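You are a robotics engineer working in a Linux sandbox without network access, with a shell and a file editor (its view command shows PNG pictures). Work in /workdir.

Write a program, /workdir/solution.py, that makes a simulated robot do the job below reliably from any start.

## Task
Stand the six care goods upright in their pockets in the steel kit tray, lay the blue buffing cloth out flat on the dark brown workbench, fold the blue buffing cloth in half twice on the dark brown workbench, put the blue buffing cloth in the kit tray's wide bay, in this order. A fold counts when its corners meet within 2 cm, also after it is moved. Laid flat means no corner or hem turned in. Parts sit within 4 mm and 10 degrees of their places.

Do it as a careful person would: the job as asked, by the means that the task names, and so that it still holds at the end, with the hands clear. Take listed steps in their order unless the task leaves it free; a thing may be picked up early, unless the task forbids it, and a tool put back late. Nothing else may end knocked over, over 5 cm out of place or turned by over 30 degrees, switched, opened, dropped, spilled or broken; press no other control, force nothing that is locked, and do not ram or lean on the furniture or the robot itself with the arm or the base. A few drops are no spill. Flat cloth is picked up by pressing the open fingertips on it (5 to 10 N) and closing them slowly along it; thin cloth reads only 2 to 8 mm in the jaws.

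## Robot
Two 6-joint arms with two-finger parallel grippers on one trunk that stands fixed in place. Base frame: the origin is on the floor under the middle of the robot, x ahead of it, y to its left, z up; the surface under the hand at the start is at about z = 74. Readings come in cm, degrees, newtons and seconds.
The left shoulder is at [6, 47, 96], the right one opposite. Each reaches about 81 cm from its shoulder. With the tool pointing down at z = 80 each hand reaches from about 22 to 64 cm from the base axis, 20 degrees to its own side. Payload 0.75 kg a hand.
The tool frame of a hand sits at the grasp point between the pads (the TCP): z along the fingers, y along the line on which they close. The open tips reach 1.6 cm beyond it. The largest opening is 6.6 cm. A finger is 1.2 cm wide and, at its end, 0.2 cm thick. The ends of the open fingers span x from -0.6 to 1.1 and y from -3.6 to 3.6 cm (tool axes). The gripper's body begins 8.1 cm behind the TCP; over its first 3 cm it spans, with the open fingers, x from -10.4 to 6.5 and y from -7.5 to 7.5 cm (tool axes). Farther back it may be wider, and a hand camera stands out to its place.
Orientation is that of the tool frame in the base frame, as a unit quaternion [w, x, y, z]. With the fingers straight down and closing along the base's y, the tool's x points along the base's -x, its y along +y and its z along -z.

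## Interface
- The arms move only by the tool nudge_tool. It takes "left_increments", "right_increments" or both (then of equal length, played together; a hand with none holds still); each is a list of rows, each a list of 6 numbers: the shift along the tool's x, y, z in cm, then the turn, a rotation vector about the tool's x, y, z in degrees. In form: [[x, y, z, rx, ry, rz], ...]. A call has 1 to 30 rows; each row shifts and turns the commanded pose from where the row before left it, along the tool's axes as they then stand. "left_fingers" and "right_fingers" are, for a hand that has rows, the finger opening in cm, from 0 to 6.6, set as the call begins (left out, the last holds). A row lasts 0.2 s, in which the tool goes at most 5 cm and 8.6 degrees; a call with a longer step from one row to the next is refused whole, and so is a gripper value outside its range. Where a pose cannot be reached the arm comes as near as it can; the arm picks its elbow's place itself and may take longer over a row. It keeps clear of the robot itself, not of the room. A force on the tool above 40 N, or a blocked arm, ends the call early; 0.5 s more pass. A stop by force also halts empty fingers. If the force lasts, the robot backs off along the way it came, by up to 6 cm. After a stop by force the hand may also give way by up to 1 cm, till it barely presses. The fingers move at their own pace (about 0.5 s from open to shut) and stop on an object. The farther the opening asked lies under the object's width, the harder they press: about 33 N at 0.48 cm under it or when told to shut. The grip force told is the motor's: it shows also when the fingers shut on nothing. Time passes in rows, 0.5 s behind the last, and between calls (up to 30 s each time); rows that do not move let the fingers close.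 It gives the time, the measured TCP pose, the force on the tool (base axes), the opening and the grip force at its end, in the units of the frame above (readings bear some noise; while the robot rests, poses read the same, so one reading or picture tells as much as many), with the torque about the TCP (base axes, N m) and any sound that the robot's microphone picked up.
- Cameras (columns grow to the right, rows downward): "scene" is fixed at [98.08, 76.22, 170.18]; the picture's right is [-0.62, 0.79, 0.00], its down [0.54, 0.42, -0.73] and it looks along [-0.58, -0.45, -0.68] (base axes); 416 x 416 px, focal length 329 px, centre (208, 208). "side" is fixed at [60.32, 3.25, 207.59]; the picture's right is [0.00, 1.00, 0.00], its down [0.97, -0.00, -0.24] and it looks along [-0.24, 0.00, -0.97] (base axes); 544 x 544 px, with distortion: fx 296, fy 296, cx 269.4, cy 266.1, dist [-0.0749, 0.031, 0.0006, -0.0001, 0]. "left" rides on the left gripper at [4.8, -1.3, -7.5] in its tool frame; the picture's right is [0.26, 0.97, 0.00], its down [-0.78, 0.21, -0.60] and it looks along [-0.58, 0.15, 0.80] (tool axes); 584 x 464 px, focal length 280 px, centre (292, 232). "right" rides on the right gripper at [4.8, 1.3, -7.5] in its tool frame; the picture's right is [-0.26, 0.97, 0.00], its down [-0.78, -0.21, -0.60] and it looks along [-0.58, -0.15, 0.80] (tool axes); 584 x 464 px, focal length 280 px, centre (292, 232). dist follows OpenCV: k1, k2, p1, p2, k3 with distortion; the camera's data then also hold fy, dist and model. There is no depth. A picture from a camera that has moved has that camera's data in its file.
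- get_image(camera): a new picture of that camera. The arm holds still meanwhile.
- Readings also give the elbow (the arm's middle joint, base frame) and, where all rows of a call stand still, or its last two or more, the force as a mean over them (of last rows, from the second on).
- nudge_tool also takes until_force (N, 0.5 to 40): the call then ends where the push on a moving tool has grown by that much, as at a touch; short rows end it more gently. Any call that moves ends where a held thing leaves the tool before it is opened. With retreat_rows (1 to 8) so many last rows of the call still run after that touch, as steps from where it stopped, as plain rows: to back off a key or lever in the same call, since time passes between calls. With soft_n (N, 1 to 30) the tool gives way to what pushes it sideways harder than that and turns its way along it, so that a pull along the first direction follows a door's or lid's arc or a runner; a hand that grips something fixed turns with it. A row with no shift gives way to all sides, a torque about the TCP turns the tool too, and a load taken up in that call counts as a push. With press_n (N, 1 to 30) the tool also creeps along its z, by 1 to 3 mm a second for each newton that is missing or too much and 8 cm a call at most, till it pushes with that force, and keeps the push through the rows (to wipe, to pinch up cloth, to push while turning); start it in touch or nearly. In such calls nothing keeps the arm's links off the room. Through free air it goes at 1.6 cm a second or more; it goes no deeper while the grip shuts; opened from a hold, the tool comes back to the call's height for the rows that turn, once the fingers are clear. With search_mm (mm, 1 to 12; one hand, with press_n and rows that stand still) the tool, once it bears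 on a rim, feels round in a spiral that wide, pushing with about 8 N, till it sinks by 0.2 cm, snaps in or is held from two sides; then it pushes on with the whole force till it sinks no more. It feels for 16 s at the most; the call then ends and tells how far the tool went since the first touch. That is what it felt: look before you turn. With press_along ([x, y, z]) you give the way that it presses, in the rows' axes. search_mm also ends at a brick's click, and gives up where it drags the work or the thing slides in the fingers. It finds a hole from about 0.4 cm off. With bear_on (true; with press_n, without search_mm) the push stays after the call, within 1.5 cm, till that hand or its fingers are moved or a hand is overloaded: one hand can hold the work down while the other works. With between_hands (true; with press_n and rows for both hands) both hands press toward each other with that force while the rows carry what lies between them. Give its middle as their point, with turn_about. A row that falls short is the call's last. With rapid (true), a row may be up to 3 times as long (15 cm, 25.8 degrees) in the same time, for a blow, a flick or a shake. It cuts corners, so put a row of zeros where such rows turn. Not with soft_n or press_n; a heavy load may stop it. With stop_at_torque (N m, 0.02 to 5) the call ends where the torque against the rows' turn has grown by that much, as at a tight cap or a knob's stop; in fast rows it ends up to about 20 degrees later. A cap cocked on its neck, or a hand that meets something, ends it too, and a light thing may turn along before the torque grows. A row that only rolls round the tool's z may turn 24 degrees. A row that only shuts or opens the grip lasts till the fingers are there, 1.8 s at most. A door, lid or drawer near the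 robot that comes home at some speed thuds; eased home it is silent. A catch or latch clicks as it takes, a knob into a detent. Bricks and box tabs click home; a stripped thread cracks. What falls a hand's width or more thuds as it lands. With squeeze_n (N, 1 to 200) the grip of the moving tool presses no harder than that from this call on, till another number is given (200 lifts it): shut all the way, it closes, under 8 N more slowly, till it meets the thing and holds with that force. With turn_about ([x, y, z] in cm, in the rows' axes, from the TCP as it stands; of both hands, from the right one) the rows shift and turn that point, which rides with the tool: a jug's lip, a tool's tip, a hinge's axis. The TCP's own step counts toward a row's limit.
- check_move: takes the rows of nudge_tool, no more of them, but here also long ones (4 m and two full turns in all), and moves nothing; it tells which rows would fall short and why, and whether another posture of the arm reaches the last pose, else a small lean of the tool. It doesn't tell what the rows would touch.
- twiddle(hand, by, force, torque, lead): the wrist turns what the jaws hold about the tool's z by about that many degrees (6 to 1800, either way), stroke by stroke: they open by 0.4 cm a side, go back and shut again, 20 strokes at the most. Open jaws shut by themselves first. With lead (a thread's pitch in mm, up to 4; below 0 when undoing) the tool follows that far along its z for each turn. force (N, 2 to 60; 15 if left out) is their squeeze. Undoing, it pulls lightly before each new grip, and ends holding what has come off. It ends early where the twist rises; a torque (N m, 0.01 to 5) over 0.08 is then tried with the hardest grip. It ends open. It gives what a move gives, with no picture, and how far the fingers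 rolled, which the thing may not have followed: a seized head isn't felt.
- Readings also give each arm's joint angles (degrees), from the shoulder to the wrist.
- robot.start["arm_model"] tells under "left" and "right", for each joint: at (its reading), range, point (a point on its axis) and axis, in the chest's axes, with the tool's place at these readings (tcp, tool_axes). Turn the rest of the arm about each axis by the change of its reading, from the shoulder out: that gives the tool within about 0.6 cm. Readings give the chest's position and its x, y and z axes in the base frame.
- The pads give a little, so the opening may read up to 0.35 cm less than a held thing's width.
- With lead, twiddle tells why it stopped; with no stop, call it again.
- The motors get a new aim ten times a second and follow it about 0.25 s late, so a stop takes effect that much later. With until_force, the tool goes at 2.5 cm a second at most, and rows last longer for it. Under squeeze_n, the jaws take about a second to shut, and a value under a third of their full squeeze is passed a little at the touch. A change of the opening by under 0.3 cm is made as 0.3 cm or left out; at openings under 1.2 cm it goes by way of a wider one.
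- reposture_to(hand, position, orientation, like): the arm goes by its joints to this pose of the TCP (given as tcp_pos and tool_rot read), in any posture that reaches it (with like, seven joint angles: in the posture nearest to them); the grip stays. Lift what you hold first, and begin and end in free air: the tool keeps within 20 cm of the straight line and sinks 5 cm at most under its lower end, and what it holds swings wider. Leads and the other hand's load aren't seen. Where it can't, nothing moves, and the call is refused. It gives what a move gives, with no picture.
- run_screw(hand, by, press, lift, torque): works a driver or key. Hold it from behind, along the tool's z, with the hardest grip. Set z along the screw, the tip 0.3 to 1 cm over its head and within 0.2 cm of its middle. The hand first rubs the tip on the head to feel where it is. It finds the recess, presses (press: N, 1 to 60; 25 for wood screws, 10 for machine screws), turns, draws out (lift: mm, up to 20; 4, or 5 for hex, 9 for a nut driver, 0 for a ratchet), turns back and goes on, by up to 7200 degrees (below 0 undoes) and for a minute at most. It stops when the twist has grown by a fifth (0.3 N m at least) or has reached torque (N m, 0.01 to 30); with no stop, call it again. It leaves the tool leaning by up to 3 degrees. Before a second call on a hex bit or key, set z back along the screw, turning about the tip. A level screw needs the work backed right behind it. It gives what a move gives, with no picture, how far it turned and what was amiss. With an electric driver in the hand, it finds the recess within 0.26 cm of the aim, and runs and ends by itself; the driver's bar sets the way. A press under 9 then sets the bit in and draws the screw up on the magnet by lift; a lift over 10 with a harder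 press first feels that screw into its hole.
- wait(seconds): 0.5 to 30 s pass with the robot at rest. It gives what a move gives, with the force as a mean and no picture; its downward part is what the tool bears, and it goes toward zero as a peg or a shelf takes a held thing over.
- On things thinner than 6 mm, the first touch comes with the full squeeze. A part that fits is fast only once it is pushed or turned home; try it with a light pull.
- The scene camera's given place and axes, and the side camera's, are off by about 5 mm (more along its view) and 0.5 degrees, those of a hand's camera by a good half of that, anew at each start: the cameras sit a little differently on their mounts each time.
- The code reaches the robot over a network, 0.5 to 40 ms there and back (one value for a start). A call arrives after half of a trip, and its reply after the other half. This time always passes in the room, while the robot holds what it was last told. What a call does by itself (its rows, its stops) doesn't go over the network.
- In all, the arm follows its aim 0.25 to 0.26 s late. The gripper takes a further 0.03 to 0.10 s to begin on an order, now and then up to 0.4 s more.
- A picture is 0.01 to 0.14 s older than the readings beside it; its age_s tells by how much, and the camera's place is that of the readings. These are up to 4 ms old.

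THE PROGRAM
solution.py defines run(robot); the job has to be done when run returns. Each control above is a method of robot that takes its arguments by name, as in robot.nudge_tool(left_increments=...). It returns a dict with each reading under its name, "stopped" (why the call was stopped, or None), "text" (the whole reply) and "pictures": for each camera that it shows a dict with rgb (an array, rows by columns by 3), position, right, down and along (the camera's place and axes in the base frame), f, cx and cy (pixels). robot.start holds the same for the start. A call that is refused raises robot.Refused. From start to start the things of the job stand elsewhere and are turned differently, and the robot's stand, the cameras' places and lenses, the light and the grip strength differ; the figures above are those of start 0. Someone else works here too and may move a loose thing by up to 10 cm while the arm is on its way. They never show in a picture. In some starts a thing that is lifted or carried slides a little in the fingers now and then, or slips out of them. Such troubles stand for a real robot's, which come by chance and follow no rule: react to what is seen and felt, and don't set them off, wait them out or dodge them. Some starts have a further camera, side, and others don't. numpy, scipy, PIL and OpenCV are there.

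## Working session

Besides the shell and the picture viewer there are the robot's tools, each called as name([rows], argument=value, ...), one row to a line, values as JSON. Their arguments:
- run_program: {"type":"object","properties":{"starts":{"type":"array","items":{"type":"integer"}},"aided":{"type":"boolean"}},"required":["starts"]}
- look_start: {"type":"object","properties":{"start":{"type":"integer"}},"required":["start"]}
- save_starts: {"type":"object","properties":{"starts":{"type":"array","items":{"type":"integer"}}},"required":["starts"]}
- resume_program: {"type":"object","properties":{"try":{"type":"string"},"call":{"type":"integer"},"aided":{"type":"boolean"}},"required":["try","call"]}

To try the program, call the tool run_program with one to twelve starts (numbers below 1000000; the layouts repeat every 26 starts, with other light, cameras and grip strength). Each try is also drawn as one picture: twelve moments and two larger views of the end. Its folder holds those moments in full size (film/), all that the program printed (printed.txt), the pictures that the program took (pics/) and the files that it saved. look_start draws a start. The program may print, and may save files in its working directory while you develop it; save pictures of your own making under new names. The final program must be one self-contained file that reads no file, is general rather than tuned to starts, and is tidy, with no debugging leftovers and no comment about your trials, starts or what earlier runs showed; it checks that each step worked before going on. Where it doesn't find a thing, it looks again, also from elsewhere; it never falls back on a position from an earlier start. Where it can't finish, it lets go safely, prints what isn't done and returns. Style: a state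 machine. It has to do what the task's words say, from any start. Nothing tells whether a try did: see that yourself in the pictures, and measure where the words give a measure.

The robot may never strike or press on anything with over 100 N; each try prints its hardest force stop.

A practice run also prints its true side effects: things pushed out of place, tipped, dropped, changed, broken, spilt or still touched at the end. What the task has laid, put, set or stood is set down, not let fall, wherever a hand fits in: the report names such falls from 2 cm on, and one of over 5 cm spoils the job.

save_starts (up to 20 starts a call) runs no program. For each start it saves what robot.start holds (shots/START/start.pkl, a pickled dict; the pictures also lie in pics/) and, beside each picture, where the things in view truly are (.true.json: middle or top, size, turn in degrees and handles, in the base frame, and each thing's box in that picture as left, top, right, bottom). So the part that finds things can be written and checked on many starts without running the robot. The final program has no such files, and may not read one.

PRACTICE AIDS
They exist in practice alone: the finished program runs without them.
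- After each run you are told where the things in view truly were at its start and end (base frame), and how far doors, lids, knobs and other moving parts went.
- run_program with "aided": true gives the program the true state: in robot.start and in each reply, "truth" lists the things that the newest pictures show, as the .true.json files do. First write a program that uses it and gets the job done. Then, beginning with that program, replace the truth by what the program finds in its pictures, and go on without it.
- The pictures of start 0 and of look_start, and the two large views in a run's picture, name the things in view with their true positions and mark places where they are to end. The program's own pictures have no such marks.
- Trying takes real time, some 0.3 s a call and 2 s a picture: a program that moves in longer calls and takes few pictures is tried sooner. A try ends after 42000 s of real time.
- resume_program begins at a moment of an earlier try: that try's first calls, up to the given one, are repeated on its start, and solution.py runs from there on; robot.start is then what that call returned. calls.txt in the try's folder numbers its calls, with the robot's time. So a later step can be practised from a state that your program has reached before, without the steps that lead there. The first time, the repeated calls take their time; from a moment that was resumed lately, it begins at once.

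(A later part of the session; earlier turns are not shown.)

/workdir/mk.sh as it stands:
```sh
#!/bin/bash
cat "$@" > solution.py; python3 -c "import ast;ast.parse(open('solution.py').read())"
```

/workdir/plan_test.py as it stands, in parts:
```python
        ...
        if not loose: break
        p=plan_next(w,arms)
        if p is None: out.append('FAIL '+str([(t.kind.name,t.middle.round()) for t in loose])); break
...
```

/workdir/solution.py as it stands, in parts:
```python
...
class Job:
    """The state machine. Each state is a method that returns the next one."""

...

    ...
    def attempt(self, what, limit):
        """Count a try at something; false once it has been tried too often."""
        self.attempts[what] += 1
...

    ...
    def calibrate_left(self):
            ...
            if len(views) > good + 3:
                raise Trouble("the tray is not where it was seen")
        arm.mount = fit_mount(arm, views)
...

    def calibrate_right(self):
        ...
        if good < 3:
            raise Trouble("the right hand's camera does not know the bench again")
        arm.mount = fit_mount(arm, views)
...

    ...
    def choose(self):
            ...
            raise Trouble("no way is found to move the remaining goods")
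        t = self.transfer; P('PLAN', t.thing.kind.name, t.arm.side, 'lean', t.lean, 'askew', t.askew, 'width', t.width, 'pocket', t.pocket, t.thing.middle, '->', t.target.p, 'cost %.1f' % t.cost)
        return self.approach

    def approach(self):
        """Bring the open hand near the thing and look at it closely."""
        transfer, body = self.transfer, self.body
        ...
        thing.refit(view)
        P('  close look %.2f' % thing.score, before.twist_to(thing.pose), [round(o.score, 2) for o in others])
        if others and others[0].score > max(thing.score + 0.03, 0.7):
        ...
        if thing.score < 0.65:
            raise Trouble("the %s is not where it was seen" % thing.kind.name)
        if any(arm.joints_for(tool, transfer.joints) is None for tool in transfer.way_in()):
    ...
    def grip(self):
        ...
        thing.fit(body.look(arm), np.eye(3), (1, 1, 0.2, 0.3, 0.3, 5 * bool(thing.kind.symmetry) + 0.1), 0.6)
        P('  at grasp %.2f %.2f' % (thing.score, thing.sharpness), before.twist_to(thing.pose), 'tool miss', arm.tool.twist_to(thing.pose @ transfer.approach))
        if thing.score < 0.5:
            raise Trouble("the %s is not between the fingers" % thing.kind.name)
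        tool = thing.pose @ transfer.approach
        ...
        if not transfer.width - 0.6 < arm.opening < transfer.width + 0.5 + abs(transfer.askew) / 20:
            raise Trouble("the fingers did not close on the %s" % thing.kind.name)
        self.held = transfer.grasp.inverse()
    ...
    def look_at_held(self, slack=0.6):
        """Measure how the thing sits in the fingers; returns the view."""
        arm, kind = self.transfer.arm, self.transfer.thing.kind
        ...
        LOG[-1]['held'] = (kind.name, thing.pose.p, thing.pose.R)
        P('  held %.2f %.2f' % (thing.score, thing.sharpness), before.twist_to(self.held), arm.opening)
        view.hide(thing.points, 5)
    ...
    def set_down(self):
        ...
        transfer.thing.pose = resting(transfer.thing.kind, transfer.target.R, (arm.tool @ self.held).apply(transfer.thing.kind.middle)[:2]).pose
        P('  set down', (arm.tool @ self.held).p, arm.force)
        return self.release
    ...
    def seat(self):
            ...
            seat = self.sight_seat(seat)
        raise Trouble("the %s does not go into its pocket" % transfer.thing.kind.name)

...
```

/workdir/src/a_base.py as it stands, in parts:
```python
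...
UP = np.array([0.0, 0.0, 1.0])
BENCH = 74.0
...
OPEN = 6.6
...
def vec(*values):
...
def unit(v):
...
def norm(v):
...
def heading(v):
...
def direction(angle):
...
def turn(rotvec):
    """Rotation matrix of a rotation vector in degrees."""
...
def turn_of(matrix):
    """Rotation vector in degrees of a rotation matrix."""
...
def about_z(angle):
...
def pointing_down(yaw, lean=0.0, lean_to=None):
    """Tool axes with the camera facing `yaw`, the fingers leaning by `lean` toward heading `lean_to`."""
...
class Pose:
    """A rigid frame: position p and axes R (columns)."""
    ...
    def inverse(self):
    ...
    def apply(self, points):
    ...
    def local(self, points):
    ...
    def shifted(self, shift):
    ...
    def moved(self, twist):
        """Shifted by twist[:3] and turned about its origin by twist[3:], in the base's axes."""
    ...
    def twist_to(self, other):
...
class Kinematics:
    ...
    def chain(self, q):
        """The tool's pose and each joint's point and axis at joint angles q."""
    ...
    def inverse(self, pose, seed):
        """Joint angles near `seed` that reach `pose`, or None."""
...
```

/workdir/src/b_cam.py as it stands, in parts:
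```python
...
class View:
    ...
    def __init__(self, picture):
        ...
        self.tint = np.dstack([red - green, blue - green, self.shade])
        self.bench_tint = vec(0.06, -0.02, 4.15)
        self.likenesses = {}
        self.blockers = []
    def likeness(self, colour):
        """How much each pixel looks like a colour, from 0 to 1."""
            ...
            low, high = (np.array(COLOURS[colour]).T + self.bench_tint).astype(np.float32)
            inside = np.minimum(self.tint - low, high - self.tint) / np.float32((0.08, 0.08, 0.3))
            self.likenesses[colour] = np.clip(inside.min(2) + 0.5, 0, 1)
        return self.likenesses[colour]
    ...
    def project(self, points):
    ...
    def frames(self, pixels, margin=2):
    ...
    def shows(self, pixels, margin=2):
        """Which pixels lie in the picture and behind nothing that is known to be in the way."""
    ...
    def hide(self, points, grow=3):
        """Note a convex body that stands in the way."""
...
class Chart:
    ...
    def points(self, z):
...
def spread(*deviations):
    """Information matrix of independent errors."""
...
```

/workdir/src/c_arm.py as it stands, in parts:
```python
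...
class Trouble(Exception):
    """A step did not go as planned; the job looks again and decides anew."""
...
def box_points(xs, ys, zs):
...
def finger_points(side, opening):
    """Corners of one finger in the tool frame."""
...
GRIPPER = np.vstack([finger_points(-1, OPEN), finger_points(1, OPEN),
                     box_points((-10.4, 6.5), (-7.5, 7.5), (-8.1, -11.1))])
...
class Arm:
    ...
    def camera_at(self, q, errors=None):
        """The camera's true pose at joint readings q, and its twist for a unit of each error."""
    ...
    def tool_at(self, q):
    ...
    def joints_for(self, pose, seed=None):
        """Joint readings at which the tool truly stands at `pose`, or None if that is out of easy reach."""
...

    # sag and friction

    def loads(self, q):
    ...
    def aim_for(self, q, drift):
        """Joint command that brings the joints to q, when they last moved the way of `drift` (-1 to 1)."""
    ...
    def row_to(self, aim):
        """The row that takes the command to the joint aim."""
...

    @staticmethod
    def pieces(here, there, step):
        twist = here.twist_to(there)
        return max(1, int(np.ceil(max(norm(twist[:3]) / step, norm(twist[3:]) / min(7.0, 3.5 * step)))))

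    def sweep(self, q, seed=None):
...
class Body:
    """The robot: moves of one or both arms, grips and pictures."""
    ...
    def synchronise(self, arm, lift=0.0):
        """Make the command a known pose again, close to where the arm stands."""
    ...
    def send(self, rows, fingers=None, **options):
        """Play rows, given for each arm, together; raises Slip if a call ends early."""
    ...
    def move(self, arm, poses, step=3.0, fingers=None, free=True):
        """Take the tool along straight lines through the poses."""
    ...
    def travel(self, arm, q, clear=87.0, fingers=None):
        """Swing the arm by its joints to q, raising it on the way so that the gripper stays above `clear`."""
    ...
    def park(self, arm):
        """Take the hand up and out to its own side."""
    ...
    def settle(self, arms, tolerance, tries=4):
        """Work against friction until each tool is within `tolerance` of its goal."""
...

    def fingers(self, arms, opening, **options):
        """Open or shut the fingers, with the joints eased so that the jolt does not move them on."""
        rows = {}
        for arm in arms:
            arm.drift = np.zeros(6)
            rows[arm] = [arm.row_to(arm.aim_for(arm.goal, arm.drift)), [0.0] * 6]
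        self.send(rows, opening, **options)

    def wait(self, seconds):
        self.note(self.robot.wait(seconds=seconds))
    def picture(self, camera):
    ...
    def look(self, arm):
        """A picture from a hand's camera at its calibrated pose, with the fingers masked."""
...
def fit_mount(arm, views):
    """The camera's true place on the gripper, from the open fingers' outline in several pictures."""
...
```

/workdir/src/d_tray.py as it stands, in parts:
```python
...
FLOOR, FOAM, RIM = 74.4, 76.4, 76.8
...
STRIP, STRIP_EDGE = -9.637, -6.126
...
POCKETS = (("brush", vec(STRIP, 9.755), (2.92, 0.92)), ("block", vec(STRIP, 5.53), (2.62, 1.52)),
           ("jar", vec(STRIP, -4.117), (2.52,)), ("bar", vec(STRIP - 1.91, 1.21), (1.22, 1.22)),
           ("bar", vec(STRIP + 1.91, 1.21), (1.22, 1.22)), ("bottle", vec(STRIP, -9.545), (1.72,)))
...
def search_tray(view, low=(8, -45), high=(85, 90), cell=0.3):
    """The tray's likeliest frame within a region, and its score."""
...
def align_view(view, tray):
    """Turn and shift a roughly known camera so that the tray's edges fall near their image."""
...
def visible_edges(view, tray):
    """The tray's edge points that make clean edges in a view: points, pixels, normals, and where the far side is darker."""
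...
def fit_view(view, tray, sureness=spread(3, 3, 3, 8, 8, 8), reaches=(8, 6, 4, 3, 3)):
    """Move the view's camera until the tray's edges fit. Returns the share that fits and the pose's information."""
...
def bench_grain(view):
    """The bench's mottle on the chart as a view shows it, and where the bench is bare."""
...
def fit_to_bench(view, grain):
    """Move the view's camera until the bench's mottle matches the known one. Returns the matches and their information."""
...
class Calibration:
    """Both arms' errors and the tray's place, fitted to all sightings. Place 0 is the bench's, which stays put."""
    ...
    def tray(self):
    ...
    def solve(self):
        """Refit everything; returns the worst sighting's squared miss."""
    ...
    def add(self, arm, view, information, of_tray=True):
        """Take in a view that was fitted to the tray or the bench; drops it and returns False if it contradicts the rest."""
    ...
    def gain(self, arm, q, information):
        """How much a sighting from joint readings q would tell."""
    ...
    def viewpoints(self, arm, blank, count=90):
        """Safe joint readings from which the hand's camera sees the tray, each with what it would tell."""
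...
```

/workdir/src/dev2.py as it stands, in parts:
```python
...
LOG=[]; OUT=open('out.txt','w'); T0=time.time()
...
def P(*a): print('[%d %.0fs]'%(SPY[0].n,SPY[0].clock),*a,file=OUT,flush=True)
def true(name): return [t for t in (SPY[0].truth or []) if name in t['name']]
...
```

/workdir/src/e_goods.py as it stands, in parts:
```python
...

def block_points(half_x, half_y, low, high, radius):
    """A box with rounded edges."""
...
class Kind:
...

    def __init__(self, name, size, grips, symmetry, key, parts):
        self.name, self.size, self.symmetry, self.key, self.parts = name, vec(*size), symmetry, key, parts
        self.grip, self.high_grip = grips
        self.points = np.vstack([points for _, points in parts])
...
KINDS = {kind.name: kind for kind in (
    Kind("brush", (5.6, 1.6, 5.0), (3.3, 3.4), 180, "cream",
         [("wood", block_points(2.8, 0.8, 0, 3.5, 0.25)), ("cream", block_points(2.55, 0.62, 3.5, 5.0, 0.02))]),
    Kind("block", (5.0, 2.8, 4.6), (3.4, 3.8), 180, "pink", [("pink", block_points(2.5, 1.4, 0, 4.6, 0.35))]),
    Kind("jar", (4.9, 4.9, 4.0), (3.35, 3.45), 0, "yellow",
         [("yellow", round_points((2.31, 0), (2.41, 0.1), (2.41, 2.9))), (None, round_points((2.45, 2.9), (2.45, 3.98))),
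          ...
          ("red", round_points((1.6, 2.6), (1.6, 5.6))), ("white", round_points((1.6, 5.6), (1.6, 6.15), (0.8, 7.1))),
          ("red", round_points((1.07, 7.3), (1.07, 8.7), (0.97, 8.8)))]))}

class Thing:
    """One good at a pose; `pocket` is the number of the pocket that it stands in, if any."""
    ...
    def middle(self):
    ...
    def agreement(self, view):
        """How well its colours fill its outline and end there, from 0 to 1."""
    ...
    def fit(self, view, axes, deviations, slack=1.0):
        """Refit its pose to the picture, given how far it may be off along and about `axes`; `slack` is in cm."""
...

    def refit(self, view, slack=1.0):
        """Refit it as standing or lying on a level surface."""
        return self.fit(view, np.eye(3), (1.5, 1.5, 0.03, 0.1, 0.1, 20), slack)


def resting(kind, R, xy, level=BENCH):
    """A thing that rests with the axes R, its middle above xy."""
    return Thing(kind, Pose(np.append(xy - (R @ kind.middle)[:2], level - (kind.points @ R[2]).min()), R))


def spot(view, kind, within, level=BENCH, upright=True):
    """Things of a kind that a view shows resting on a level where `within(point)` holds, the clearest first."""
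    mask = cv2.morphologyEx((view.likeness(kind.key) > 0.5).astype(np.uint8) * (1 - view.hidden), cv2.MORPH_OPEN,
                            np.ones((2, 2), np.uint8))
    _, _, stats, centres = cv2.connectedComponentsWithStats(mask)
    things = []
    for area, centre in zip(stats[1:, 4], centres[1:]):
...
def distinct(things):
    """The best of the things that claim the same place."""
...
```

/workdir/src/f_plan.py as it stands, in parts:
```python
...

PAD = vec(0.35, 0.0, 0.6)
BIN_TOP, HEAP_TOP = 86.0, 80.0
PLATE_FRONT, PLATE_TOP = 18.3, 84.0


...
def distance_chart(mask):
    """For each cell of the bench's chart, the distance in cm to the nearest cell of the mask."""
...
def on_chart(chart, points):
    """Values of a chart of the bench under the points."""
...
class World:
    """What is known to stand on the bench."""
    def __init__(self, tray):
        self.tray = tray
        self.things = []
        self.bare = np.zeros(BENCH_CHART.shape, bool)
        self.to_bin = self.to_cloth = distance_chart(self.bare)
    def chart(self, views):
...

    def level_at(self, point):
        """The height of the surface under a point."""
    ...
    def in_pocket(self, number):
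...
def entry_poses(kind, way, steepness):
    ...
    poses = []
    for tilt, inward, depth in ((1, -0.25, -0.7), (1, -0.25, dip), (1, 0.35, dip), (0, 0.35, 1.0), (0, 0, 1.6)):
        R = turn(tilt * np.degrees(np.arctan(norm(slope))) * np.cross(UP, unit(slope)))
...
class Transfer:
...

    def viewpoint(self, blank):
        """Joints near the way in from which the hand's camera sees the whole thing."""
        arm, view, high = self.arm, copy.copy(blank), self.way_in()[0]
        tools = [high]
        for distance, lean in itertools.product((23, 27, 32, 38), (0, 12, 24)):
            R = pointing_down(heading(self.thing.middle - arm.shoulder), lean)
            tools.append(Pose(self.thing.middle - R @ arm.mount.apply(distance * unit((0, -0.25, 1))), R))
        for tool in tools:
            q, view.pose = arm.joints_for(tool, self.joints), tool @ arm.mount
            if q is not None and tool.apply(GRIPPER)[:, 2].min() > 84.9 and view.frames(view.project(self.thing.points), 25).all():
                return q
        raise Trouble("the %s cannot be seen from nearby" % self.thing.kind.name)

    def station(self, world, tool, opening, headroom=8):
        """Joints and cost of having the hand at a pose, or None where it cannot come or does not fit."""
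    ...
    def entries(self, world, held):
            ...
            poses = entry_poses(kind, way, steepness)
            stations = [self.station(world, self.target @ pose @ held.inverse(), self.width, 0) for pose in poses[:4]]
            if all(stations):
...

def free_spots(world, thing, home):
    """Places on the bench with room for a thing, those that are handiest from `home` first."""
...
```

View /workdir/v/a.jpg

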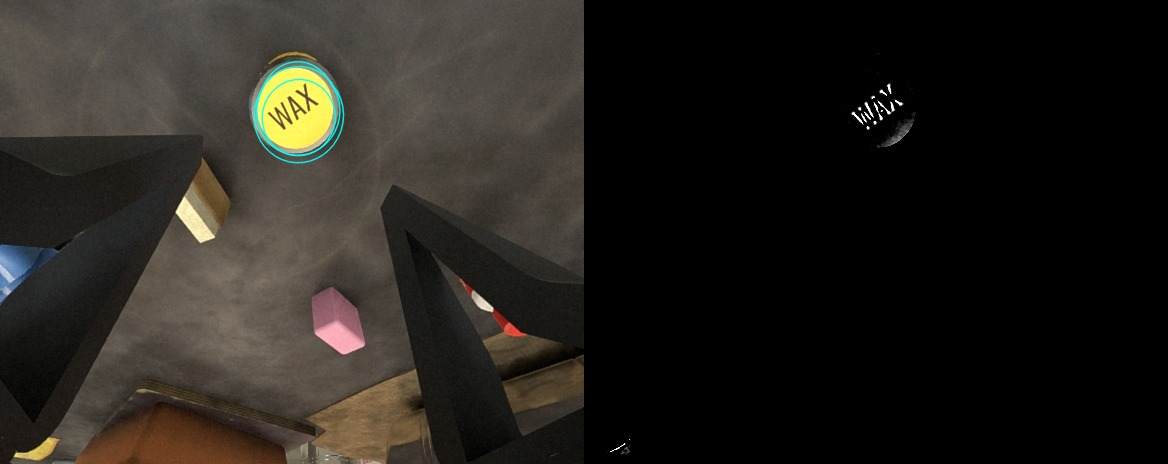

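```bash
cd /workdir && python3 - <<'E'
s=open('src/b_cam.py').read()
s=s.replace("""        self.bench_tint = vec(0.06, -0.02, 4.15)
""","""        clipped = 0.3 * np.clip((self.smooth - 245) / 12, 0, 1) * (self.smooth.min(2, keepdims=True) < 220)
        self.tint_bounds = [self.tint - np.dstack([clipped[..., 1], clipped[..., 1], 0 * self.shade]),
                            self.tint + np.dstack([clipped[..., 0], clipped[..., 2], 0 * self.shade])]
        self.bench_tint = vec(0.06, -0.02, 4.15)
""")
s=s.replace("""            inside = np.minimum(self.tint - low, high - self.tint) / np.float32((0.08, 0.08, 0.3))
""","""            least, most = self.tint_bounds
            inside = np.minimum(most - low, high - least) / np.float32((0.08, 0.08, 0.3))
""")
open('src/b_cam.py','w').write(s)

s=open('src/c_arm.py').read()
a=s.index("    def fingers(self"); b=s.index("    def wait(")
s=s[:a]+'''    def fingers(self, arms, opening, **options):
        """Open or shut the fingers, with the joints eased first so that the jolt does not move them on."""
        for arm in arms:
            arm.drift = np.zeros(6)
        self.send({arm: [arm.row_to(arm.aim_for(arm.goal, arm.drift))] for arm in arms})
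        self.send({arm: [[0.0] * 6] for arm in arms}, opening, **options)

'''+s[b:]
s=s.replace('''    # sag and friction
''','''    def viewpoints(self, point, distances, clear=85.0):
        """Joints at which the camera looks at a point from behind the fingers, the nearest and steepest first."""
        outward = heading(point - self.shoulder)
        for distance, yaw, lean in itertools.product(distances, (0, -50, 50, -100, 100), (0, 12, 24, -15)):
            R = pointing_down(outward + yaw, lean)
            tool = Pose(point - R @ self.mount.apply(distance * unit((0, -0.28, 1))), R)
            q = self.joints_for(tool, np.zeros(6))
            if q is not None and tool.apply(GRIPPER)[:, 2].min() > clear and tool.p[0] > 22:
                yield q

    # sag and friction
''')
open('src/c_arm.py','w').write(s)

s=open('src/e_goods.py').read()
s=s.replace('''    def refit(self, view, slack=1.0):
        """Refit it as standing or lying on a level surface."""
        return self.fit(view, np.eye(3), (1.5, 1.5, 0.03, 0.1, 0.1, 20), slack)
''','''    def refit(self, view, slack=1.0):
        """Refit it as standing or lying on a level surface."""
        return self.fit(view, np.eye(3), (1.5, 1.5, 0.03, 0.1, 0.1, 20), slack)

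    def refit_held(self, view, tool):
        """Refit it between the fingers, where it may have slid along them or swung round."""
        fitted = lambda thing: thing.fit(view, tool.R, (0.4, 0.1, 0.4, 0.7, 5, 0.7), 0.7)
        start, pad = self.pose, Pose(tool.apply(PAD), tool.R)
        if fitted(self).score > 0.8 and self.sharpness > 0.9:
            return self
        guesses = [Thing(self.kind, pad @ Pose(slide, turn((0, swing, 0))) @ pad.inverse() @ start)
                   for swing in range(-45, 46, 15) for slide in box_points((-0.8, 0, 0.8), (0,), (-0.8, 0, 0.8))]
        guesses = sorted(guesses, key=lambda guess: -guess.agreement(view))[:4]
        return max([self] + [fitted(guess) for guess in guesses],
                   key=lambda thing: thing.score + 0.4 * thing.sharpness + 0.02 * (thing is self))
''')
s=s.replace('''def block_points(''','''PAD = vec(0.35, 0.0, 0.6)


def block_points(''',1)
s=s.replace("""    def __init__(self, name, size, grips, symmetry, key, parts):
        self.name, self.size, self.symmetry, self.key, self.parts = name, vec(*size), symmetry, key, parts
""","""    def __init__(self, name, size, grips, symmetry, key, parts, squeeze=32):
        self.name, self.size, self.symmetry, self.key, self.parts = name, vec(*size), symmetry, key, parts
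        self.squeeze = squeeze
""").replace("""(1.07, 8.7), (0.97, 8.8)))]))}""","""(1.07, 8.7), (0.97, 8.8)))], squeeze=22))}""")
open('src/e_goods.py','w').write(s)

s=open('src/f_plan.py').read()
s=s.replace("PAD = vec(0.35, 0.0, 0.6)\n","")
s=s.replace("""        self.tray = tray
        self.things = []
""","""        self.tray, self.tray_doubt = tray, np.zeros((3, 3))
        self.things = []
""")
s=s.replace('''    def level_at(self, point):''','''    def tray_touched(self, by=1.0):
        self.tray_doubt = self.tray_doubt + np.diag((by * vec(0.3, 0.3, 1.0)) ** 2)

    def move_tray(self, tray):
        for thing in self.things:
            if thing.pocket is not None:
                thing.pose = tray @ self.tray.inverse() @ thing.pose
        self.tray = tray

    def track_tray(self, view):
        """Fit a hand's view to the tray, and move the tray by its likely share of the misfit.

        Returns the tray as it stands relative to that camera and how unsure its pockets' place is, or None."""
        view, read = copy.copy(view), view.pose
        for thing in self.things:
            if thing.pocket is not None:
                view.hide(thing.points, 4)
        goods = np.max([view.likeness(colour) for colour in ("red", "yellow", "green", "pink", "blue")], axis=0) > 0.7
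        view.hidden = view.hidden | cv2.dilate(cv2.erode(goods.astype(np.uint8), np.ones((5, 5))), np.ones((15, 15)))
        lever = -np.column_stack([np.eye(6)[:, :2], np.append(np.radians(np.cross(UP, read.p - self.tray.p)), UP)])
        scatter = np.linalg.inv(spread(0.2, 0.2, 0.15, 0.4, 0.4, 0.4)) + lever @ self.tray_doubt @ lever.T
        fits = []
        for shift in [np.zeros(3)] + [0.6 * direction(angle) for angle in range(0, 360, 60)]:
            view.pose = read
            share, information = fit_view(view, self.tray.shifted(shift), np.linalg.inv(scatter), (12, 8, 5, 3, 3))
            fits.append((share - 0.05 * norm(shift), shift, view.pose, information))
            if share > 0.85:
                break
        share, shift, pose, information = max(fits, key=lambda fit: fit[0])
        P('  tray share %.2f' % share, len(fits), len(visible_edges(view, self.tray)[0]), shift, read.twist_to(pose))
        if share < 0.68:
            return None
        seen = read @ pose.inverse() @ self.tray.shifted(shift)
        x, y, yaw = self.tray_doubt @ lever.T @ np.linalg.solve(scatter, read.twist_to(pose))
        noise = np.linalg.inv(information + 1e-3 * np.eye(6))
        self.tray_doubt = self.tray_doubt - self.tray_doubt @ lever.T @ np.linalg.solve(scatter + noise, lever @ self.tray_doubt)
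        self.move_tray(self.tray.moved(vec(x + shift[0], y + shift[1], 0, 0, 0, yaw)))
        swing = np.hstack([np.eye(3), np.radians(np.cross(np.eye(3), seen.apply((STRIP, 0, FOAM)) - read.p)).T])[:2]
        return seen, np.sqrt(np.trace(swing @ np.linalg.inv(np.linalg.inv(scatter) + information) @ swing.T))

    def level_at(self, point):''')
s=s.replace("((1, -0.25, -0.7), (1, -0.25, dip), (1, 0.35, dip), (0, 0.35, 1.0), (0, 0, 1.6))","((1, -0.25, -0.7), (1, -0.25, dip), (1, 0.22, dip), (0, 0.18, 1.0))")
s=s.replace("for pose in poses[:4]]","for pose in poses]")
a=s.index("    def viewpoint(self"); b=s.index("    def station(self")
s=s[:a]+'''    def viewpoint(self, blank):
        """Joints near the way in from which the hand's camera sees the whole thing."""
        arm, view = self.arm, copy.copy(blank)
        for q in itertools.chain([arm.joints_for(self.way_in()[0], self.joints)], arm.viewpoints(self.thing.middle, (23, 27, 32, 38))):
            if q is not None:
                view.pose = arm.camera_at(q)[0]
                if view.frames(view.project(self.thing.points), 25).all():
                    return q
        raise Trouble("the %s cannot be seen from nearby" % self.thing.kind.name)

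'''+s[b:]
a=s.index("def free_spots(")
s=s[:a]+'''def free_spots(world, thing, home, limit):
    """Places on the bench with room for a thing and within `limit` of `home`, the handiest first."""
    roomy = distance_chart(~ndimage.binary_closing(world.bare, iterations=4))
    spots = []
    for xy in box_points(np.arange(28, 78, 2.0), np.arange(-25, 72, 2.0), (0,))[:, :2]:
        reach, way = norm(xy - home), norm(xy - thing.middle[:2])
        if reach < limit:
            gap = world.gaps(np.append(xy, BENCH + 2)[None], thing)[1:].min()
            room = min(gap, on_chart(roomy, xy) + 2)
            if room > 6 or (way < 7 and gap > 4.5):
                spots.append((max(reach - 53, 0) + max(28 - reach, 0) + 0.5 * max(10 - room, 0) + way / 15, xy))
    return [xy for _, xy in sorted(spots, key=lambda spot: spot[0])]


def plan_standing(world, options, home, limit=np.inf):
    """A transfer with one of these grasps that stands their thing on the bench near `home`, or None."""
    thing = options[0].thing
    upended = np.eye(3) if thing.pose.R[2, 2] > -0.5 else turn((0, 90, 0))
    for xy in free_spots(world, thing, home, limit)[:120]:
        transfer = cheapest(world, [
            grasp.to(world, resting(thing.kind, about_z(yaw + heading(thing.pose.R[:, 0])) @ upended, xy).pose)
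            for grasp in options if norm(xy - grasp.arm.shoulder[:2]) < 76 for yaw in range(0, 360, 15)])
        if transfer:
            return transfer
    return None


def plan_staging(world, arms, thing, stretched):
    """A transfer that stands a thing where the left hand takes it more easily, or None."""
    home = arms[0].shoulder[:2]
    options = [grasp for arm in arms
               for grasp in grasps(world, arm, thing, (-45, -30, 0, 15, 25, 30, 35, 40, 44, 48, 51, 54, 57, 60),
                                   (0, -15, 15, -28, 28, -38, 38) if thing.upright else (0,), stretched)[:6 if thing.upright else 16]]
    limit = max(norm(thing.middle[:2] - home) - 1.5, 56) if thing.upright else np.inf
    return plan_standing(world, options, home, limit) if options else None


def plan_next(world, arms, things):
    """The next transfer: straight into a pocket if that can be done, else to a better place on the bench."""
    nearest = sorted(things, key=lambda thing: norm(thing.middle - arms[0].shoulder))
    lowest = sorted(nearest, key=lambda thing: thing.kind.size[2])
    plans = itertools.chain((plan_stowing(world, arms[0], thing) for thing in lowest),
                            (plan_staging(world, arms, thing, stretched) for stretched in (False, True) for thing in nearest))
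    return next((plan for plan in plans if plan), None)
'''
open('src/f_plan.py','w').write(s)
E
sed -i 's/plan_next(w,arms)/plan_next(w,arms,loose)/' plan_test.py
cat > src/h_job.py <<'E'


# ---------------------------------------------------------------- the job

# x, y, z, heading of the camera, lean
SURVEY_POSES = ((42, 20, 106, -25, 20), (40, 50, 106, 10, 20), (40, 8, 108, -90, 10), (34, 8, 108, -150, -15))
MORE_SURVEY_POSES = ((50, 35, 104, 0, 10), (36, 50, 106, -90, 0), (40, 20, 106, 90, 0), (36, 30, 106, 180, -10))
RIGHT_POSES = ((40, -12, 104, 45, 0), (36, -25, 102, -40, -10), (40, -14, 102, 140, 0), (44, -4, 100, 30, 30),
               (34, -18, 106, -110, 0))


class Job:
    """The state machine. Each state is a method that returns the next one."""

    def __init__(self, robot):
        self.body = Body(robot)
        self.left, self.right = self.body.arms
        self.calibration = self.world = self.grain = self.blank = None
        self.transfer = self.held = None
        self.attempts = collections.Counter()

    def run(self):
        state = self.wake
        while state:
            try:
                state = state()
            except Trouble as trouble:
                state = self.recover(state, trouble)

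    def attempt(self, what, limit):
        """Count a try at something; false once it has been tried too often."""
        self.attempts[what] += 1
        return self.attempts[what] <= limit

    def visit(self, arm, poses):
        """Look from those of the poses, all high above the bench, that are in reach."""
        views = []
        for x, y, z, yaw, lean in poses:
            q = arm.joints_for(Pose([x, y, z], pointing_down(yaw, lean)), np.zeros(6))
            if q is not None:
                self.body.travel(arm, q, fingers=OPEN)
                views.append(self.body.look(arm))
        return views

    # getting to know the bench and the arms

    def wake(self):
        for arm in self.body.arms:
            self.body.synchronise(arm)
        return self.find_tray

    def guess_tray(self):
        """The tray's rough place by the fixed cameras, or by the left hand's if they do not show it well."""
        for arm in self.body.arms:
            self.body.park(arm)
        guesses = [search_tray(self.body.picture(camera)) for camera in self.body.fixed_cameras]
        if max(score for score, _ in guesses) < 0.3 or not self.attempt("tray by the fixed cameras", 2):
            self.attempts["tray by the fixed cameras"] = 0
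            guesses = [search_tray(view) for view in self.visit(self.left, MORE_SURVEY_POSES)]
        return max(guesses, key=lambda guess: guess[0])[1]

    def find_tray(self):
        for arm in self.body.arms:
            arm.errors[:] = 0
        self.calibration = Calibration(self.body.arms, self.guess_tray())
        return self.calibrate_left

    def calibrate_left(self):
        """Learn the left arm's faults from how it sees the tray from several sides."""
        arm, calibration = self.left, self.calibration
        self.blank = self.body.look(arm)
        views, options, good = [self.blank], calibration.viewpoints(arm, self.blank), 0
        while good < 5:
            if not options or len(views) > good + 3:
                raise Trouble("the tray is not where it was seen")
            q, _ = options.pop(int(np.argmax([calibration.gain(arm, *option) for option in options])))
            self.body.travel(arm, q, fingers=OPEN)
            views.append(self.body.look(arm))
            align_view(views[-1], calibration.tray)
            share, information = fit_view(views[-1], calibration.tray)
            good += share > 0.7 and calibration.add(arm, views[-1], information)
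        arm.mount = fit_mount(arm, views)
        self.world = World(calibration.tray)
        return self.survey

    def calibrate_right(self):
        """Learn the right arm's faults from the bench's mottle, as the left hand's camera charted it."""
        arm = self.right
        self.body.park(self.left)
        views, good = self.visit(arm, RIGHT_POSES), 0
        for view in views:
            view.pose = arm.camera_at(view.q)[0]
            matches, information = fit_to_bench(view, self.grain)
            good += matches >= 12 and self.calibration.add(arm, view, information, of_tray=False)
        if good < 3:
            raise Trouble("the right hand's camera does not know the bench again")
        arm.mount = fit_mount(arm, views)
        self.body.park(arm)
        return self.choose

    def locate_tray(self):
        """Look at the whole tray with the empty left hand, and find it anew if it has been moved. Returns the view."""
        arm, world = self.left, self.world
        self.body.park(self.right)
        for tries in range(4):
            places = list(itertools.islice(arm.viewpoints(world.tray.apply([STRIP / 2, 0, FOAM]), (28, 33, 38), 87), 8))
            if not places:
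                break
            self.body.travel(arm, places[tries * 3 % len(places)], fingers=OPEN)
            view = self.body.look(arm)
            world.tray_touched()
            if world.track_tray(view):
                return view
            world.move_tray(search_tray(view, world.tray.p[:2] - 34, world.tray.p[:2] + 34)[1])
            world.tray_touched(3)
            if world.track_tray(view):
                return view
            world.move_tray(self.guess_tray())
        raise Trouble("the tray is not found")

    # the goods

    def seated(self, view, pocket):
        """The good that a view shows standing in a pocket, or None."""
        world, view = self.world, copy.copy(view)
        thing = world.in_pocket(pocket)
        seat, distance = thing.pose, norm(thing.middle - view.pose.p)
        for other in world.things:
            if other.pocket not in (None, pocket) and norm(other.middle - view.pose.p) < distance:
                view.hide(other.points, 2)
        if view.shows(view.project(thing.points[thing.points[:, 2] > FOAM])).mean() < 0.5:
            return None
        thing.fit(view, np.eye(3), (0.2, 0.2, 0.4, 2, 2, 2), 0.5)
        miss = seat.twist_to(thing.pose)
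        P('  seated', pocket, '%.2f %.2f' % (thing.score, thing.sharpness), miss)
        return thing if thing.score > 0.62 and norm(miss[:2]) < 0.7 and miss[2] < 0.6 and norm(miss[3:5]) < 9 else None

    def identify(self, views):
        """Work out from the views which goods stand in their pockets and where the others are."""
        world = self.world
        world.things = [world.in_pocket(pocket) for pocket in range(len(POCKETS))
                        if any(self.seated(view, pocket) for view in views)]
        for name, kind in KINDS.items():
            placed = [thing for thing in world.things if thing.kind is kind]
            lacking, loose = sum(pocket[0] == name for pocket in POCKETS) - len(placed), []
            for upright in (True, False):
                if sum(thing.score > 0.8 for thing in loose) < lacking:
                    for level, view in itertools.product((BENCH, FLOOR, FOAM), views):
                        loose += spot(view, kind, lambda p: world.on_bench(p) and world.level_at(p) == level, level, upright)
                    loose = [thing for thing in distinct(loose) if thing.score > 0.6
                             and all(norm(thing.middle - other.middle) > 3 for other in placed)]
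            world.things += loose[:lacking]

    def survey(self):
        """Find the tray and all the goods, in their pockets or not."""
        views = [self.locate_tray()] + self.visit(self.left, SURVEY_POSES)
        if self.grain is None:
            grains = [bench_grain(view) for view in views]
            self.grain = sum(grain for grain, _ in grains) / np.maximum(sum(bare for _, bare in grains), 1)
        self.identify(views)
        if len(self.world.things) < len(POCKETS):
            views += self.visit(self.left, MORE_SURVEY_POSES)
            self.identify(views)
        self.world.chart(views)
        for t in self.world.things: P(t.kind.name, t.pocket, round(t.score, 2), t.middle, round(heading(t.pose.R[:, 0])), t.upright)
        return self.choose if self.right.mount is not self.right.given_mount else self.calibrate_right

    def choose(self):
        loose = [thing for thing in self.world.things if thing.pocket is None and self.attempts[thing.kind.name] < 14]
        self.transfer = plan_next(self.world, self.body.arms, loose)
        if self.transfer is None:
            done = sum(thing.pocket is not None for thing in self.world.things) == len(POCKETS)
            return self.finish if done or not self.attempt("look for more goods", 2) else self.survey
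        self.attempts[self.transfer.thing.kind.name] += 1
        t = self.transfer; P('PLAN', t.thing.kind.name, t.arm.side, 'lean', t.lean, 'askew', t.askew, 'width', t.width, 'pocket', t.pocket, t.thing.middle, '->', t.target.p, 'cost %.1f' % t.cost)
        return self.approach

    def approach(self):
        """Bring the open hand near the thing and look at it closely."""
        transfer, body = self.transfer, self.body
        arm, thing = transfer.arm, transfer.thing
        body.park(body.other(arm))
        body.rise(arm)
        body.travel(arm, transfer.viewpoint(self.blank), 85, transfer.wide)
        view, before = body.look(arm), thing.pose
        others = spot(view, thing.kind, lambda p: norm(p - thing.middle) < 4, thing.points[:, 2].min(), thing.upright)
        thing.refit(view)
        P('  close look %.2f' % thing.score, before.twist_to(thing.pose), [round(o.score, 2) for o in others])
        if others and others[0].score > max(thing.score + 0.03, 0.7):
            thing.pose = others[0].pose
            return self.choose
        if thing.score < 0.55:
            raise Trouble("the %s is not where it was seen" % thing.kind.name)
        if any(arm.joints_for(tool, transfer.joints) is None for tool in transfer.way_in()):
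            return self.choose
        return self.grip

    def grip(self):
        """Lower the fingers round the thing, shut them and lift it a little."""
        transfer, body = self.transfer, self.body
        arm, thing = transfer.arm, transfer.thing
        high, standoff, tool = transfer.way_in()
        body.travel(arm, arm.joints_for(high, transfer.joints), 85)
        body.move(arm, [standoff], 2.0)
        body.settle([arm], 0.4)
        view = body.look(arm)
        P('  standoff %.2f %.2f' % (view.shows(view.project(thing.points)).mean(), thing.agreement(view)))
        if view.shows(view.project(thing.points)).mean() > 0.5 and thing.agreement(view) < 0.35:
            raise Trouble("the %s is not under the hand" % thing.kind.name)
        body.move(arm, [tool], 1.0)
        before = thing.pose
        thing.fit(body.look(arm), np.eye(3), (1, 1, 0.2, 0.3, 0.3, 5 * bool(thing.kind.symmetry) + 0.1), 0.6)
        P('  at grasp %.2f %.2f' % (thing.score, thing.sharpness), before.twist_to(thing.pose), 'tool miss', arm.tool.twist_to(thing.pose @ transfer.approach))
        if thing.score < 0.45:
            raise Trouble("the %s is not between the fingers" % thing.kind.name)
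        tool = thing.pose @ transfer.approach
        if norm(arm.tool.p - tool.p) > 0.3 and arm.joints_for(tool) is not None:
            body.move(arm, [tool], 0.6, free=False)
            body.settle([arm], 0.3)
        body.fingers([arm], 0.0, squeeze_n=thing.kind.squeeze)
        P('  gripped', arm.opening, arm.grip, arm.tool.twist_to(tool))
        if not transfer.width - 0.6 < arm.opening < transfer.width + 0.5 + abs(transfer.askew) / 20:
            raise Trouble("the fingers did not close on the %s" % thing.kind.name)
        self.held = transfer.grasp.inverse()
        body.move(arm, [arm.tool_at(arm.goal).shifted(3.0 * UP)], 1.0, free=False)
        self.look_at_held()
        return self.carry

    def holds(self):
        return self.held is not None and self.transfer.arm.opening > self.transfer.width - 0.7

    def look_at_held(self):
        """Measure how the thing sits in the fingers; returns the view."""
        arm, kind = self.transfer.arm, self.transfer.thing.kind
        if not self.holds():
            raise Trouble("the %s has left the fingers" % kind.name)
        view, tool = self.body.look(arm), arm.tool
        thing = Thing(kind, tool @ self.held).refit_held(view, tool)
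        before = self.held
        if thing.score > 0.45:
            self.held = tool.inverse() @ thing.pose
        LOG[-1]['held'] = (kind.name, thing.pose.p, thing.pose.R)
        P('  held %.2f %.2f' % (thing.score, thing.sharpness), before.twist_to(self.held), arm.opening)
        view.hide(thing.points, 5)
        return view

    def carry(self):
        transfer = self.transfer
        arm = transfer.arm
        end = (transfer.target @ self.held.inverse()).shifted((3.6 if transfer.pocket is not None else 2.0) * UP)
        self.body.move(arm, transfer.path(self.world, arm.tool_at(arm.goal), end, self.held), 2.2)
        return self.set_down if transfer.pocket is None else self.seat

    def set_down(self):
        """Stand the held thing on the bench."""
        transfer, body = self.transfer, self.body
        arm, kind = transfer.arm, transfer.thing.kind
        self.look_at_held()
        tool = transfer.target @ self.held.inverse()
        body.move(arm, [tool.shifted(1.0 * UP)], 1.2)
        body.settle([arm], 0.3)
        body.move(arm, [tool.shifted(-0.35 * UP)], 0.4, free=False)
        transfer.thing.pose = resting(kind, transfer.target.R, (arm.tool @ self.held).apply(kind.middle)[:2]).pose
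        P('  set down', (arm.tool @ self.held).p, arm.force)
        return self.release

    def seat(self):
        """Line the held thing up over its pocket by sight and ease it in, a corner first."""
        transfer, body, world = self.transfer, self.body, self.world
        arm, place = transfer.arm, world.tray.inverse() @ transfer.target
        tool_for = lambda pose: seat @ pose @ self.held.inverse()
        straight = lambda height: tool_for(Pose(height * UP, np.eye(3)))
        height = lambda: seat.local((arm.tool @ self.held).p)[2]
        seat = transfer.target
        for tries in range(5):
            world.tray_touched(1.0 if tries else 0.5)
            sighting = world.track_tray(self.look_at_held())
            for rise in (7, 12):
                if (not sighting or sighting[1] > 0.12) and arm.joints_for(straight(rise)) is not None:
                    body.move(arm, [straight(rise)], 2.0)
                    sighting = world.track_tray(self.look_at_held()) or sighting
            if not sighting:
                raise Trouble("the tray is not where it was seen")
            seat, transfer.target = sighting[0] @ place, world.tray @ place
            entries = transfer.entries(world, self.held)
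            if not entries:
                break
            above, *inward = entries[tries // 2 % len(entries)]
            body.move(arm, [tool_for(above.shifted(0.8 * UP))], 1.6)
            body.move(arm, [tool_for(above)], 0.5)
            sighting = world.track_tray(self.look_at_held()) or sighting
            seat = sighting[0] @ place
            P('  ABOVE', len(entries), turn_of(above.R), (seat.inverse() @ arm.tool @ self.held).twist_to(above), 'doubt %.2f' % sighting[1])
            body.move(arm, [tool_for(inward[0])], 0.3, free=False)
            P('  DIP', (seat.inverse() @ arm.tool @ self.held).twist_to(inward[0]), arm.force)
            body.move(arm, [tool_for(pose) for pose in inward[1:]], 0.35, free=False)
            self.look_at_held()
            P('  UPRIGHT', (seat.inverse() @ arm.tool @ self.held).twist_to(inward[-1]), arm.force)
            if height() < 1.55 and (arm.tool @ self.held).R[2, 2] > 0.985:
                lowest = max(0.05, FOAM + 0.1 - straight(0).apply(finger_points(1, 0))[:, 2].min())
                body.move(arm, [straight(0.7), straight(min(lowest, 0.7))], 0.4, free=False)
                P('  HOME %.2f' % lowest, (seat.inverse() @ arm.tool @ self.held).p, arm.force)
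                if height() < lowest + 0.6:
                    transfer.thing.pose, transfer.thing.pocket = transfer.target, transfer.pocket
                    return self.release
            body.move(arm, [arm.tool_at(arm.goal).shifted(2.4 * UP)], 0.6, free=False)
        raise Trouble("the %s does not go into its pocket" % transfer.thing.kind.name)

    def release(self):
        """Let go and back off; what was put in a pocket is checked."""
        transfer, body = self.transfer, self.body
        arm = transfer.arm
        body.fingers([arm], transfer.wide if transfer.pocket is None else transfer.loose)
        self.held = None
        body.move(arm, [transfer.standoff(arm.tool_at(arm.goal))], 1.2, free=False)
        body.rise(arm)
        if transfer.pocket is not None:
            body.fingers([arm], OPEN)
            close = body.look(arm)
            views = (close, self.locate_tray())
            P('  TRUE', [(t['centre'], t['yaw'], t['tilt']) for t in true(transfer.thing.kind.name)], self.world.tray.p)
            if not any(self.seated(view, transfer.pocket) for view in views):
                raise Trouble("the %s does not sit in its pocket" % transfer.thing.kind.name)
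        return self.choose

    def put_aside(self):
        """Stand the held thing somewhere on the bench, to be taken anew."""
        transfer = copy.copy(self.transfer)
        arm = transfer.arm
        self.body.move(arm, [arm.tool_at(arm.goal).shifted(2.5 * UP)], 0.8, free=False)
        self.look_at_held()
        transfer.thing.pose, transfer.joints = arm.tool @ self.held, arm.goal
        transfer.grasp = transfer.approach = self.held.inverse()
        transfer = plan_standing(self.world, [transfer], self.left.shoulder[:2])
        if transfer is None:
            raise Trouble("there is no place to stand the %s" % self.transfer.thing.kind.name)
        self.transfer = transfer
        return self.carry

    # when a step fails

    def recover(self, state, trouble):
        P('TROUBLE', state.__name__, trouble)
        if not self.attempt("trouble", 6):
            return None
        if self.holds():
            return self.put_aside
        return self.back_off

    def back_off(self):
        """Open the hands, lift them clear and look at everything anew."""
        self.held = None
        for arm in self.body.arms:
            if arm.tool.p[2] < 90 and self.transfer and arm is self.transfer.arm:
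                self.body.fingers([arm], max(arm.opening, self.transfer.loose))
            self.body.rise(arm)
        return self.survey if self.world else self.find_tray

    def finish(self):
        P('DONE', [t.pocket for t in self.world.things])
        for arm in self.body.arms:
            self.body.rise(arm)
            self.body.park(arm)


def run(robot):
    Job(robot).run()
E
python3 - <<'E'
s=open('/workdir/src/f_plan.py').read()
s=s.replace('''    def level_at(self, point):''','''    @staticmethod
    def on_bench(point):
        return 14 < point[0] < 88 and -60 < point[1] < 84

    def level_at(self, point):''')
open('/workdir/src/f_plan.py','w').write(s)
E
./mk.sh src/[a-h]_*.py src/dev2.py
cat > sm.sh <<'E'
#!/bin/bash
# summary of a run: sm.sh 012 [pattern]
for d in runs/$1_start*; do echo "== $d"; grep -E "${2:-TROUBLE|STOP|DONE|Error|REFUSED}" $d/out.txt | cut -c1-${3:-150}; done
E
chmod +x sm.sh
```

```text
(no output)
```

run_program(starts=[7,0,22,20], aided=true)

```text
start 7: the program ran to its end; ended at 297 s after 217 calls; force stops 0; side effects: none; picture: runs/012_start7/film.png
truly, at the start (base frame, cm): steel kit tray middle [35.0, 27.9, 75.4], turned -92.0 degrees; polish bottle middle [57.7, 21.4, 78.4], turned -4.0 degrees; wax jar middle [65.7, 22.5, 76.0], turned -96.0 degrees; buffing bar middle [58.8, 30.7, 77.1], turned 55.0 degrees; buffing bar middle [58.3, 36.2, 77.1], turned 122.0 degrees; scouring block middle [53.2, 10.3, 76.3], turned 162.0 degrees; hand brush middle [45.3, 5.1, 76.5], turned 120.0 degrees; blue buffing cloth middle [41.9, -12.7, 76.6], its own corners [[42.3, -18.6, 74.1], [52.3, -20.7, 74.1], [43.9, -18.9, 76.9], [34.3, -8.2, 74.1]], 18% lying open; dark brown workbench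 top [55.0, -35.5, 74.0], turned -90.0 degrees; kit tray's wide bay top [34.9, 24.4, 74.4], turned -92.0 degrees
truly, at the end (base frame, cm): steel kit tray middle [35.0, 27.7, 75.4], turned -92.0 degrees; polish bottle middle [25.9, 37.6, 78.8], turned 32.0 degrees; wax jar middle [31.2, 37.5, 76.4], turned 173.0 degrees; buffing bar middle [36.6, 35.5, 77.5], turned -2.0 degrees; buffing bar middle [36.6, 39.1, 77.5], turned 179.0 degrees; scouring block middle [40.8, 37.1, 76.7], turned 89.0 degrees; hand brush middle [45.0, 37.1, 76.9], turned 89.0 degrees; blue buffing cloth middle [41.9, -12.7, 76.6], its own corners [[42.3, -18.6, 74.1], [52.3, -20.7, 74.1], [43.9, -18.9, 76.9], [34.3, -8.2, 74.1]], 18% lying open; dark brown workbench top [55.0, -35.5, 74.0], turned -90.0 degrees; kit tray's wide bay top [34.9, 24.2, 74.4], turned -92.0 degrees

start 0: the program ran to its end; ended at 392 s after 302 calls; force stops 0; side effects: none; picture: runs/012_start0/film.png
truly, at the start (base frame, cm): steel kit tray middle [37.7, 28.3, 75.4], turned -89.0 degrees; polish bottle middle [71.0, 24.2, 78.4], turned 74.0 degrees; wax jar middle [64.0, 8.4, 76.0], turned -42.0 degrees; buffing bar middle [55.3, 13.3, 77.1], turned 36.0 degrees; buffing bar middle [54.8, 23.4, 77.1], turned -102.0 degrees; scouring block middle [55.6, 37.2, 76.3], turned 131.0 degrees; hand brush middle [70.7, 30.9, 76.5], turned 80.0 degrees; blue buffing cloth middle [49.4, -6.0, 76.5], its own corners [[50.0, -12.0, 74.1], [58.5, -14.7, 74.1], [51.9, -13.3, 77.6], [42.6, 1.6, 74.1]], 17% lying open; dark brown workbench top [60.0, -30.5, 74.0], turned -90.0 degrees; kit tray's wide bay top [37.8, 24.8, 74.4], turned -89.0 degrees
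truly, at the end (base frame, cm): steel kit tray middle [38.0, 28.5, 75.4], turned -89.0 degrees; polish bottle middle [28.2, 38.1, 78.8], turned 84.0 degrees; wax jar middle [33.7, 38.2, 76.4], turned -9.0 degrees; buffing bar middle [39.2, 39.9, 77.5], turned 1.0 degrees; buffing bar middle [39.2, 36.1, 77.5], turned -89.0 degrees; scouring block middle [43.5, 38.1, 76.7], turned 91.0 degrees; hand brush middle [47.6, 38.3, 76.9], turned 91.0 degrees; blue buffing cloth middle [49.4, -6.0, 76.5], its own corners [[50.0, -12.0, 74.1], [58.5, -14.7, 74.1], [51.9, -13.3, 77.6], [42.6, 1.6, 74.1]], 17% lying open; dark brown workbench top [60.0, -30.5, 74.0], turned -90.0 degrees; kit tray's wide bay top [38.0, 25.0, 74.4], turned -89.0 degrees

start 22: the program ran to its end; ended at 491 s after 339 calls; force stops 0; side effects: none; picture: runs/012_start22/film.png
truly, at the start (base frame, cm): steel kit tray middle [32.8, 28.1, 75.4], turned -94.0 degrees; polish bottle middle [67.9, 9.9, 78.4], turned -31.0 degrees; wax jar middle [48.7, 7.5, 76.0], turned 82.0 degrees; buffing bar middle [54.1, 34.4, 77.1], turned -131.0 degrees; buffing bar middle [65.9, 29.1, 77.1], turned 166.0 degrees; scouring block middle [66.4, -3.2, 76.3], turned 176.0 degrees; hand brush middle [48.1, -1.2, 76.5], turned 160.0 degrees; blue buffing cloth middle [36.6, -18.8, 76.4], its own corners [[40.2, -24.5, 74.2], [49.0, -21.9, 74.1], [39.5, -25.2, 78.1], [26.1, -17.7, 74.1]], 18% lying open; dark brown workbench top [55.0, -35.5, 74.0], turned -90.0 degrees; kit tray's wide bay top [32.5, 24.6, 74.4], turned -94.0 degrees
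truly, at the end (base frame, cm): steel kit tray middle [32.8, 28.1, 75.4], turned -94.0 degrees; polish bottle middle [24.1, 38.3, 78.8], turned -76.0 degrees; wax jar middle [29.3, 38.0, 76.4], turned 73.0 degrees; buffing bar middle [34.8, 39.6, 77.5], turned -94.0 degrees; buffing bar middle [34.5, 35.7, 77.5], turned -94.0 degrees; scouring block middle [38.9, 37.2, 76.7], turned -94.0 degrees; hand brush middle [43.2, 37.1, 76.9], turned 86.0 degrees; blue buffing cloth middle [36.6, -18.8, 76.4], its own corners [[40.2, -24.5, 74.2], [49.0, -21.9, 74.1], [39.5, -25.2, 78.1], [26.1, -17.7, 74.1]], 18% lying open; dark brown workbench top [55.0, -35.5, 74.0], turned -90.0 degrees; kit tray's wide bay top [32.5, 24.6, 74.4], turned -94.0 degrees; polishing cloth middle [54.3, -73.2, 74.1], its own corners [[45.4, -66.0, 74.2], [47.1, -81.7, 74.1], [62.8, -80.2, 74.1], [61.1, -64.6, 74.1]], 100% lying open

start 20: the program ran to its end; ended at 393 s after 303 calls; force stops 0; side effects: none; picture: runs/012_start20/film.png
truly, at the start (base frame, cm): steel kit tray middle [38.0, 33.4, 75.4], turned -90.0 degrees; polish bottle middle [55.5, 28.5, 78.4], turned 39.0 degrees; wax jar middle [64.7, 12.3, 76.0], turned 86.0 degrees; buffing bar middle [73.6, 42.4, 77.1], turned 46.0 degrees; buffing bar middle [73.8, 32.1, 77.1], turned 169.0 degrees; scouring block middle [74.5, 19.5, 76.3], turned 27.0 degrees; hand brush middle [58.5, 37.3, 76.5], turned -103.0 degrees; blue buffing cloth middle [40.9, -12.1, 76.5], its own corners [[43.7, -18.1, 74.1], [53.2, -16.0, 74.1], [44.9, -17.9, 78.3], [28.1, -6.3, 74.2]], 19% lying open; dark brown workbench top [60.0, -30.5, 74.0], turned -90.0 degrees; kit tray's wide bay top [37.9, 29.9, 74.4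], turned -90.0 degrees
truly, at the end (base frame, cm): steel kit tray middle [38.2, 33.5, 75.4], turned -91.0 degrees; polish bottle middle [28.7, 43.2, 78.8], turned 25.0 degrees; wax jar middle [34.3, 43.0, 76.4], turned 131.0 degrees; buffing bar middle [39.5, 44.9, 77.5], turned -1.0 degrees; buffing bar middle [39.6, 41.3, 77.5], turned 179.0 degrees; scouring block middle [43.7, 43.0, 76.7], turned 89.0 degrees; hand brush middle [48.1, 42.9, 76.9], turned -91.0 degrees; blue buffing cloth middle [40.9, -12.1, 76.5], its own corners [[43.7, -18.1, 74.1], [53.2, -16.0, 74.1], [44.9, -17.9, 78.3], [28.1, -6.3, 74.2]], 19% lying open; dark brown workbench top [60.0, -30.5, 74.0], turned -90.0 degrees; kit tray's wide bay top [38.1, 30.0, 74.4], turned -91.0 degrees
```

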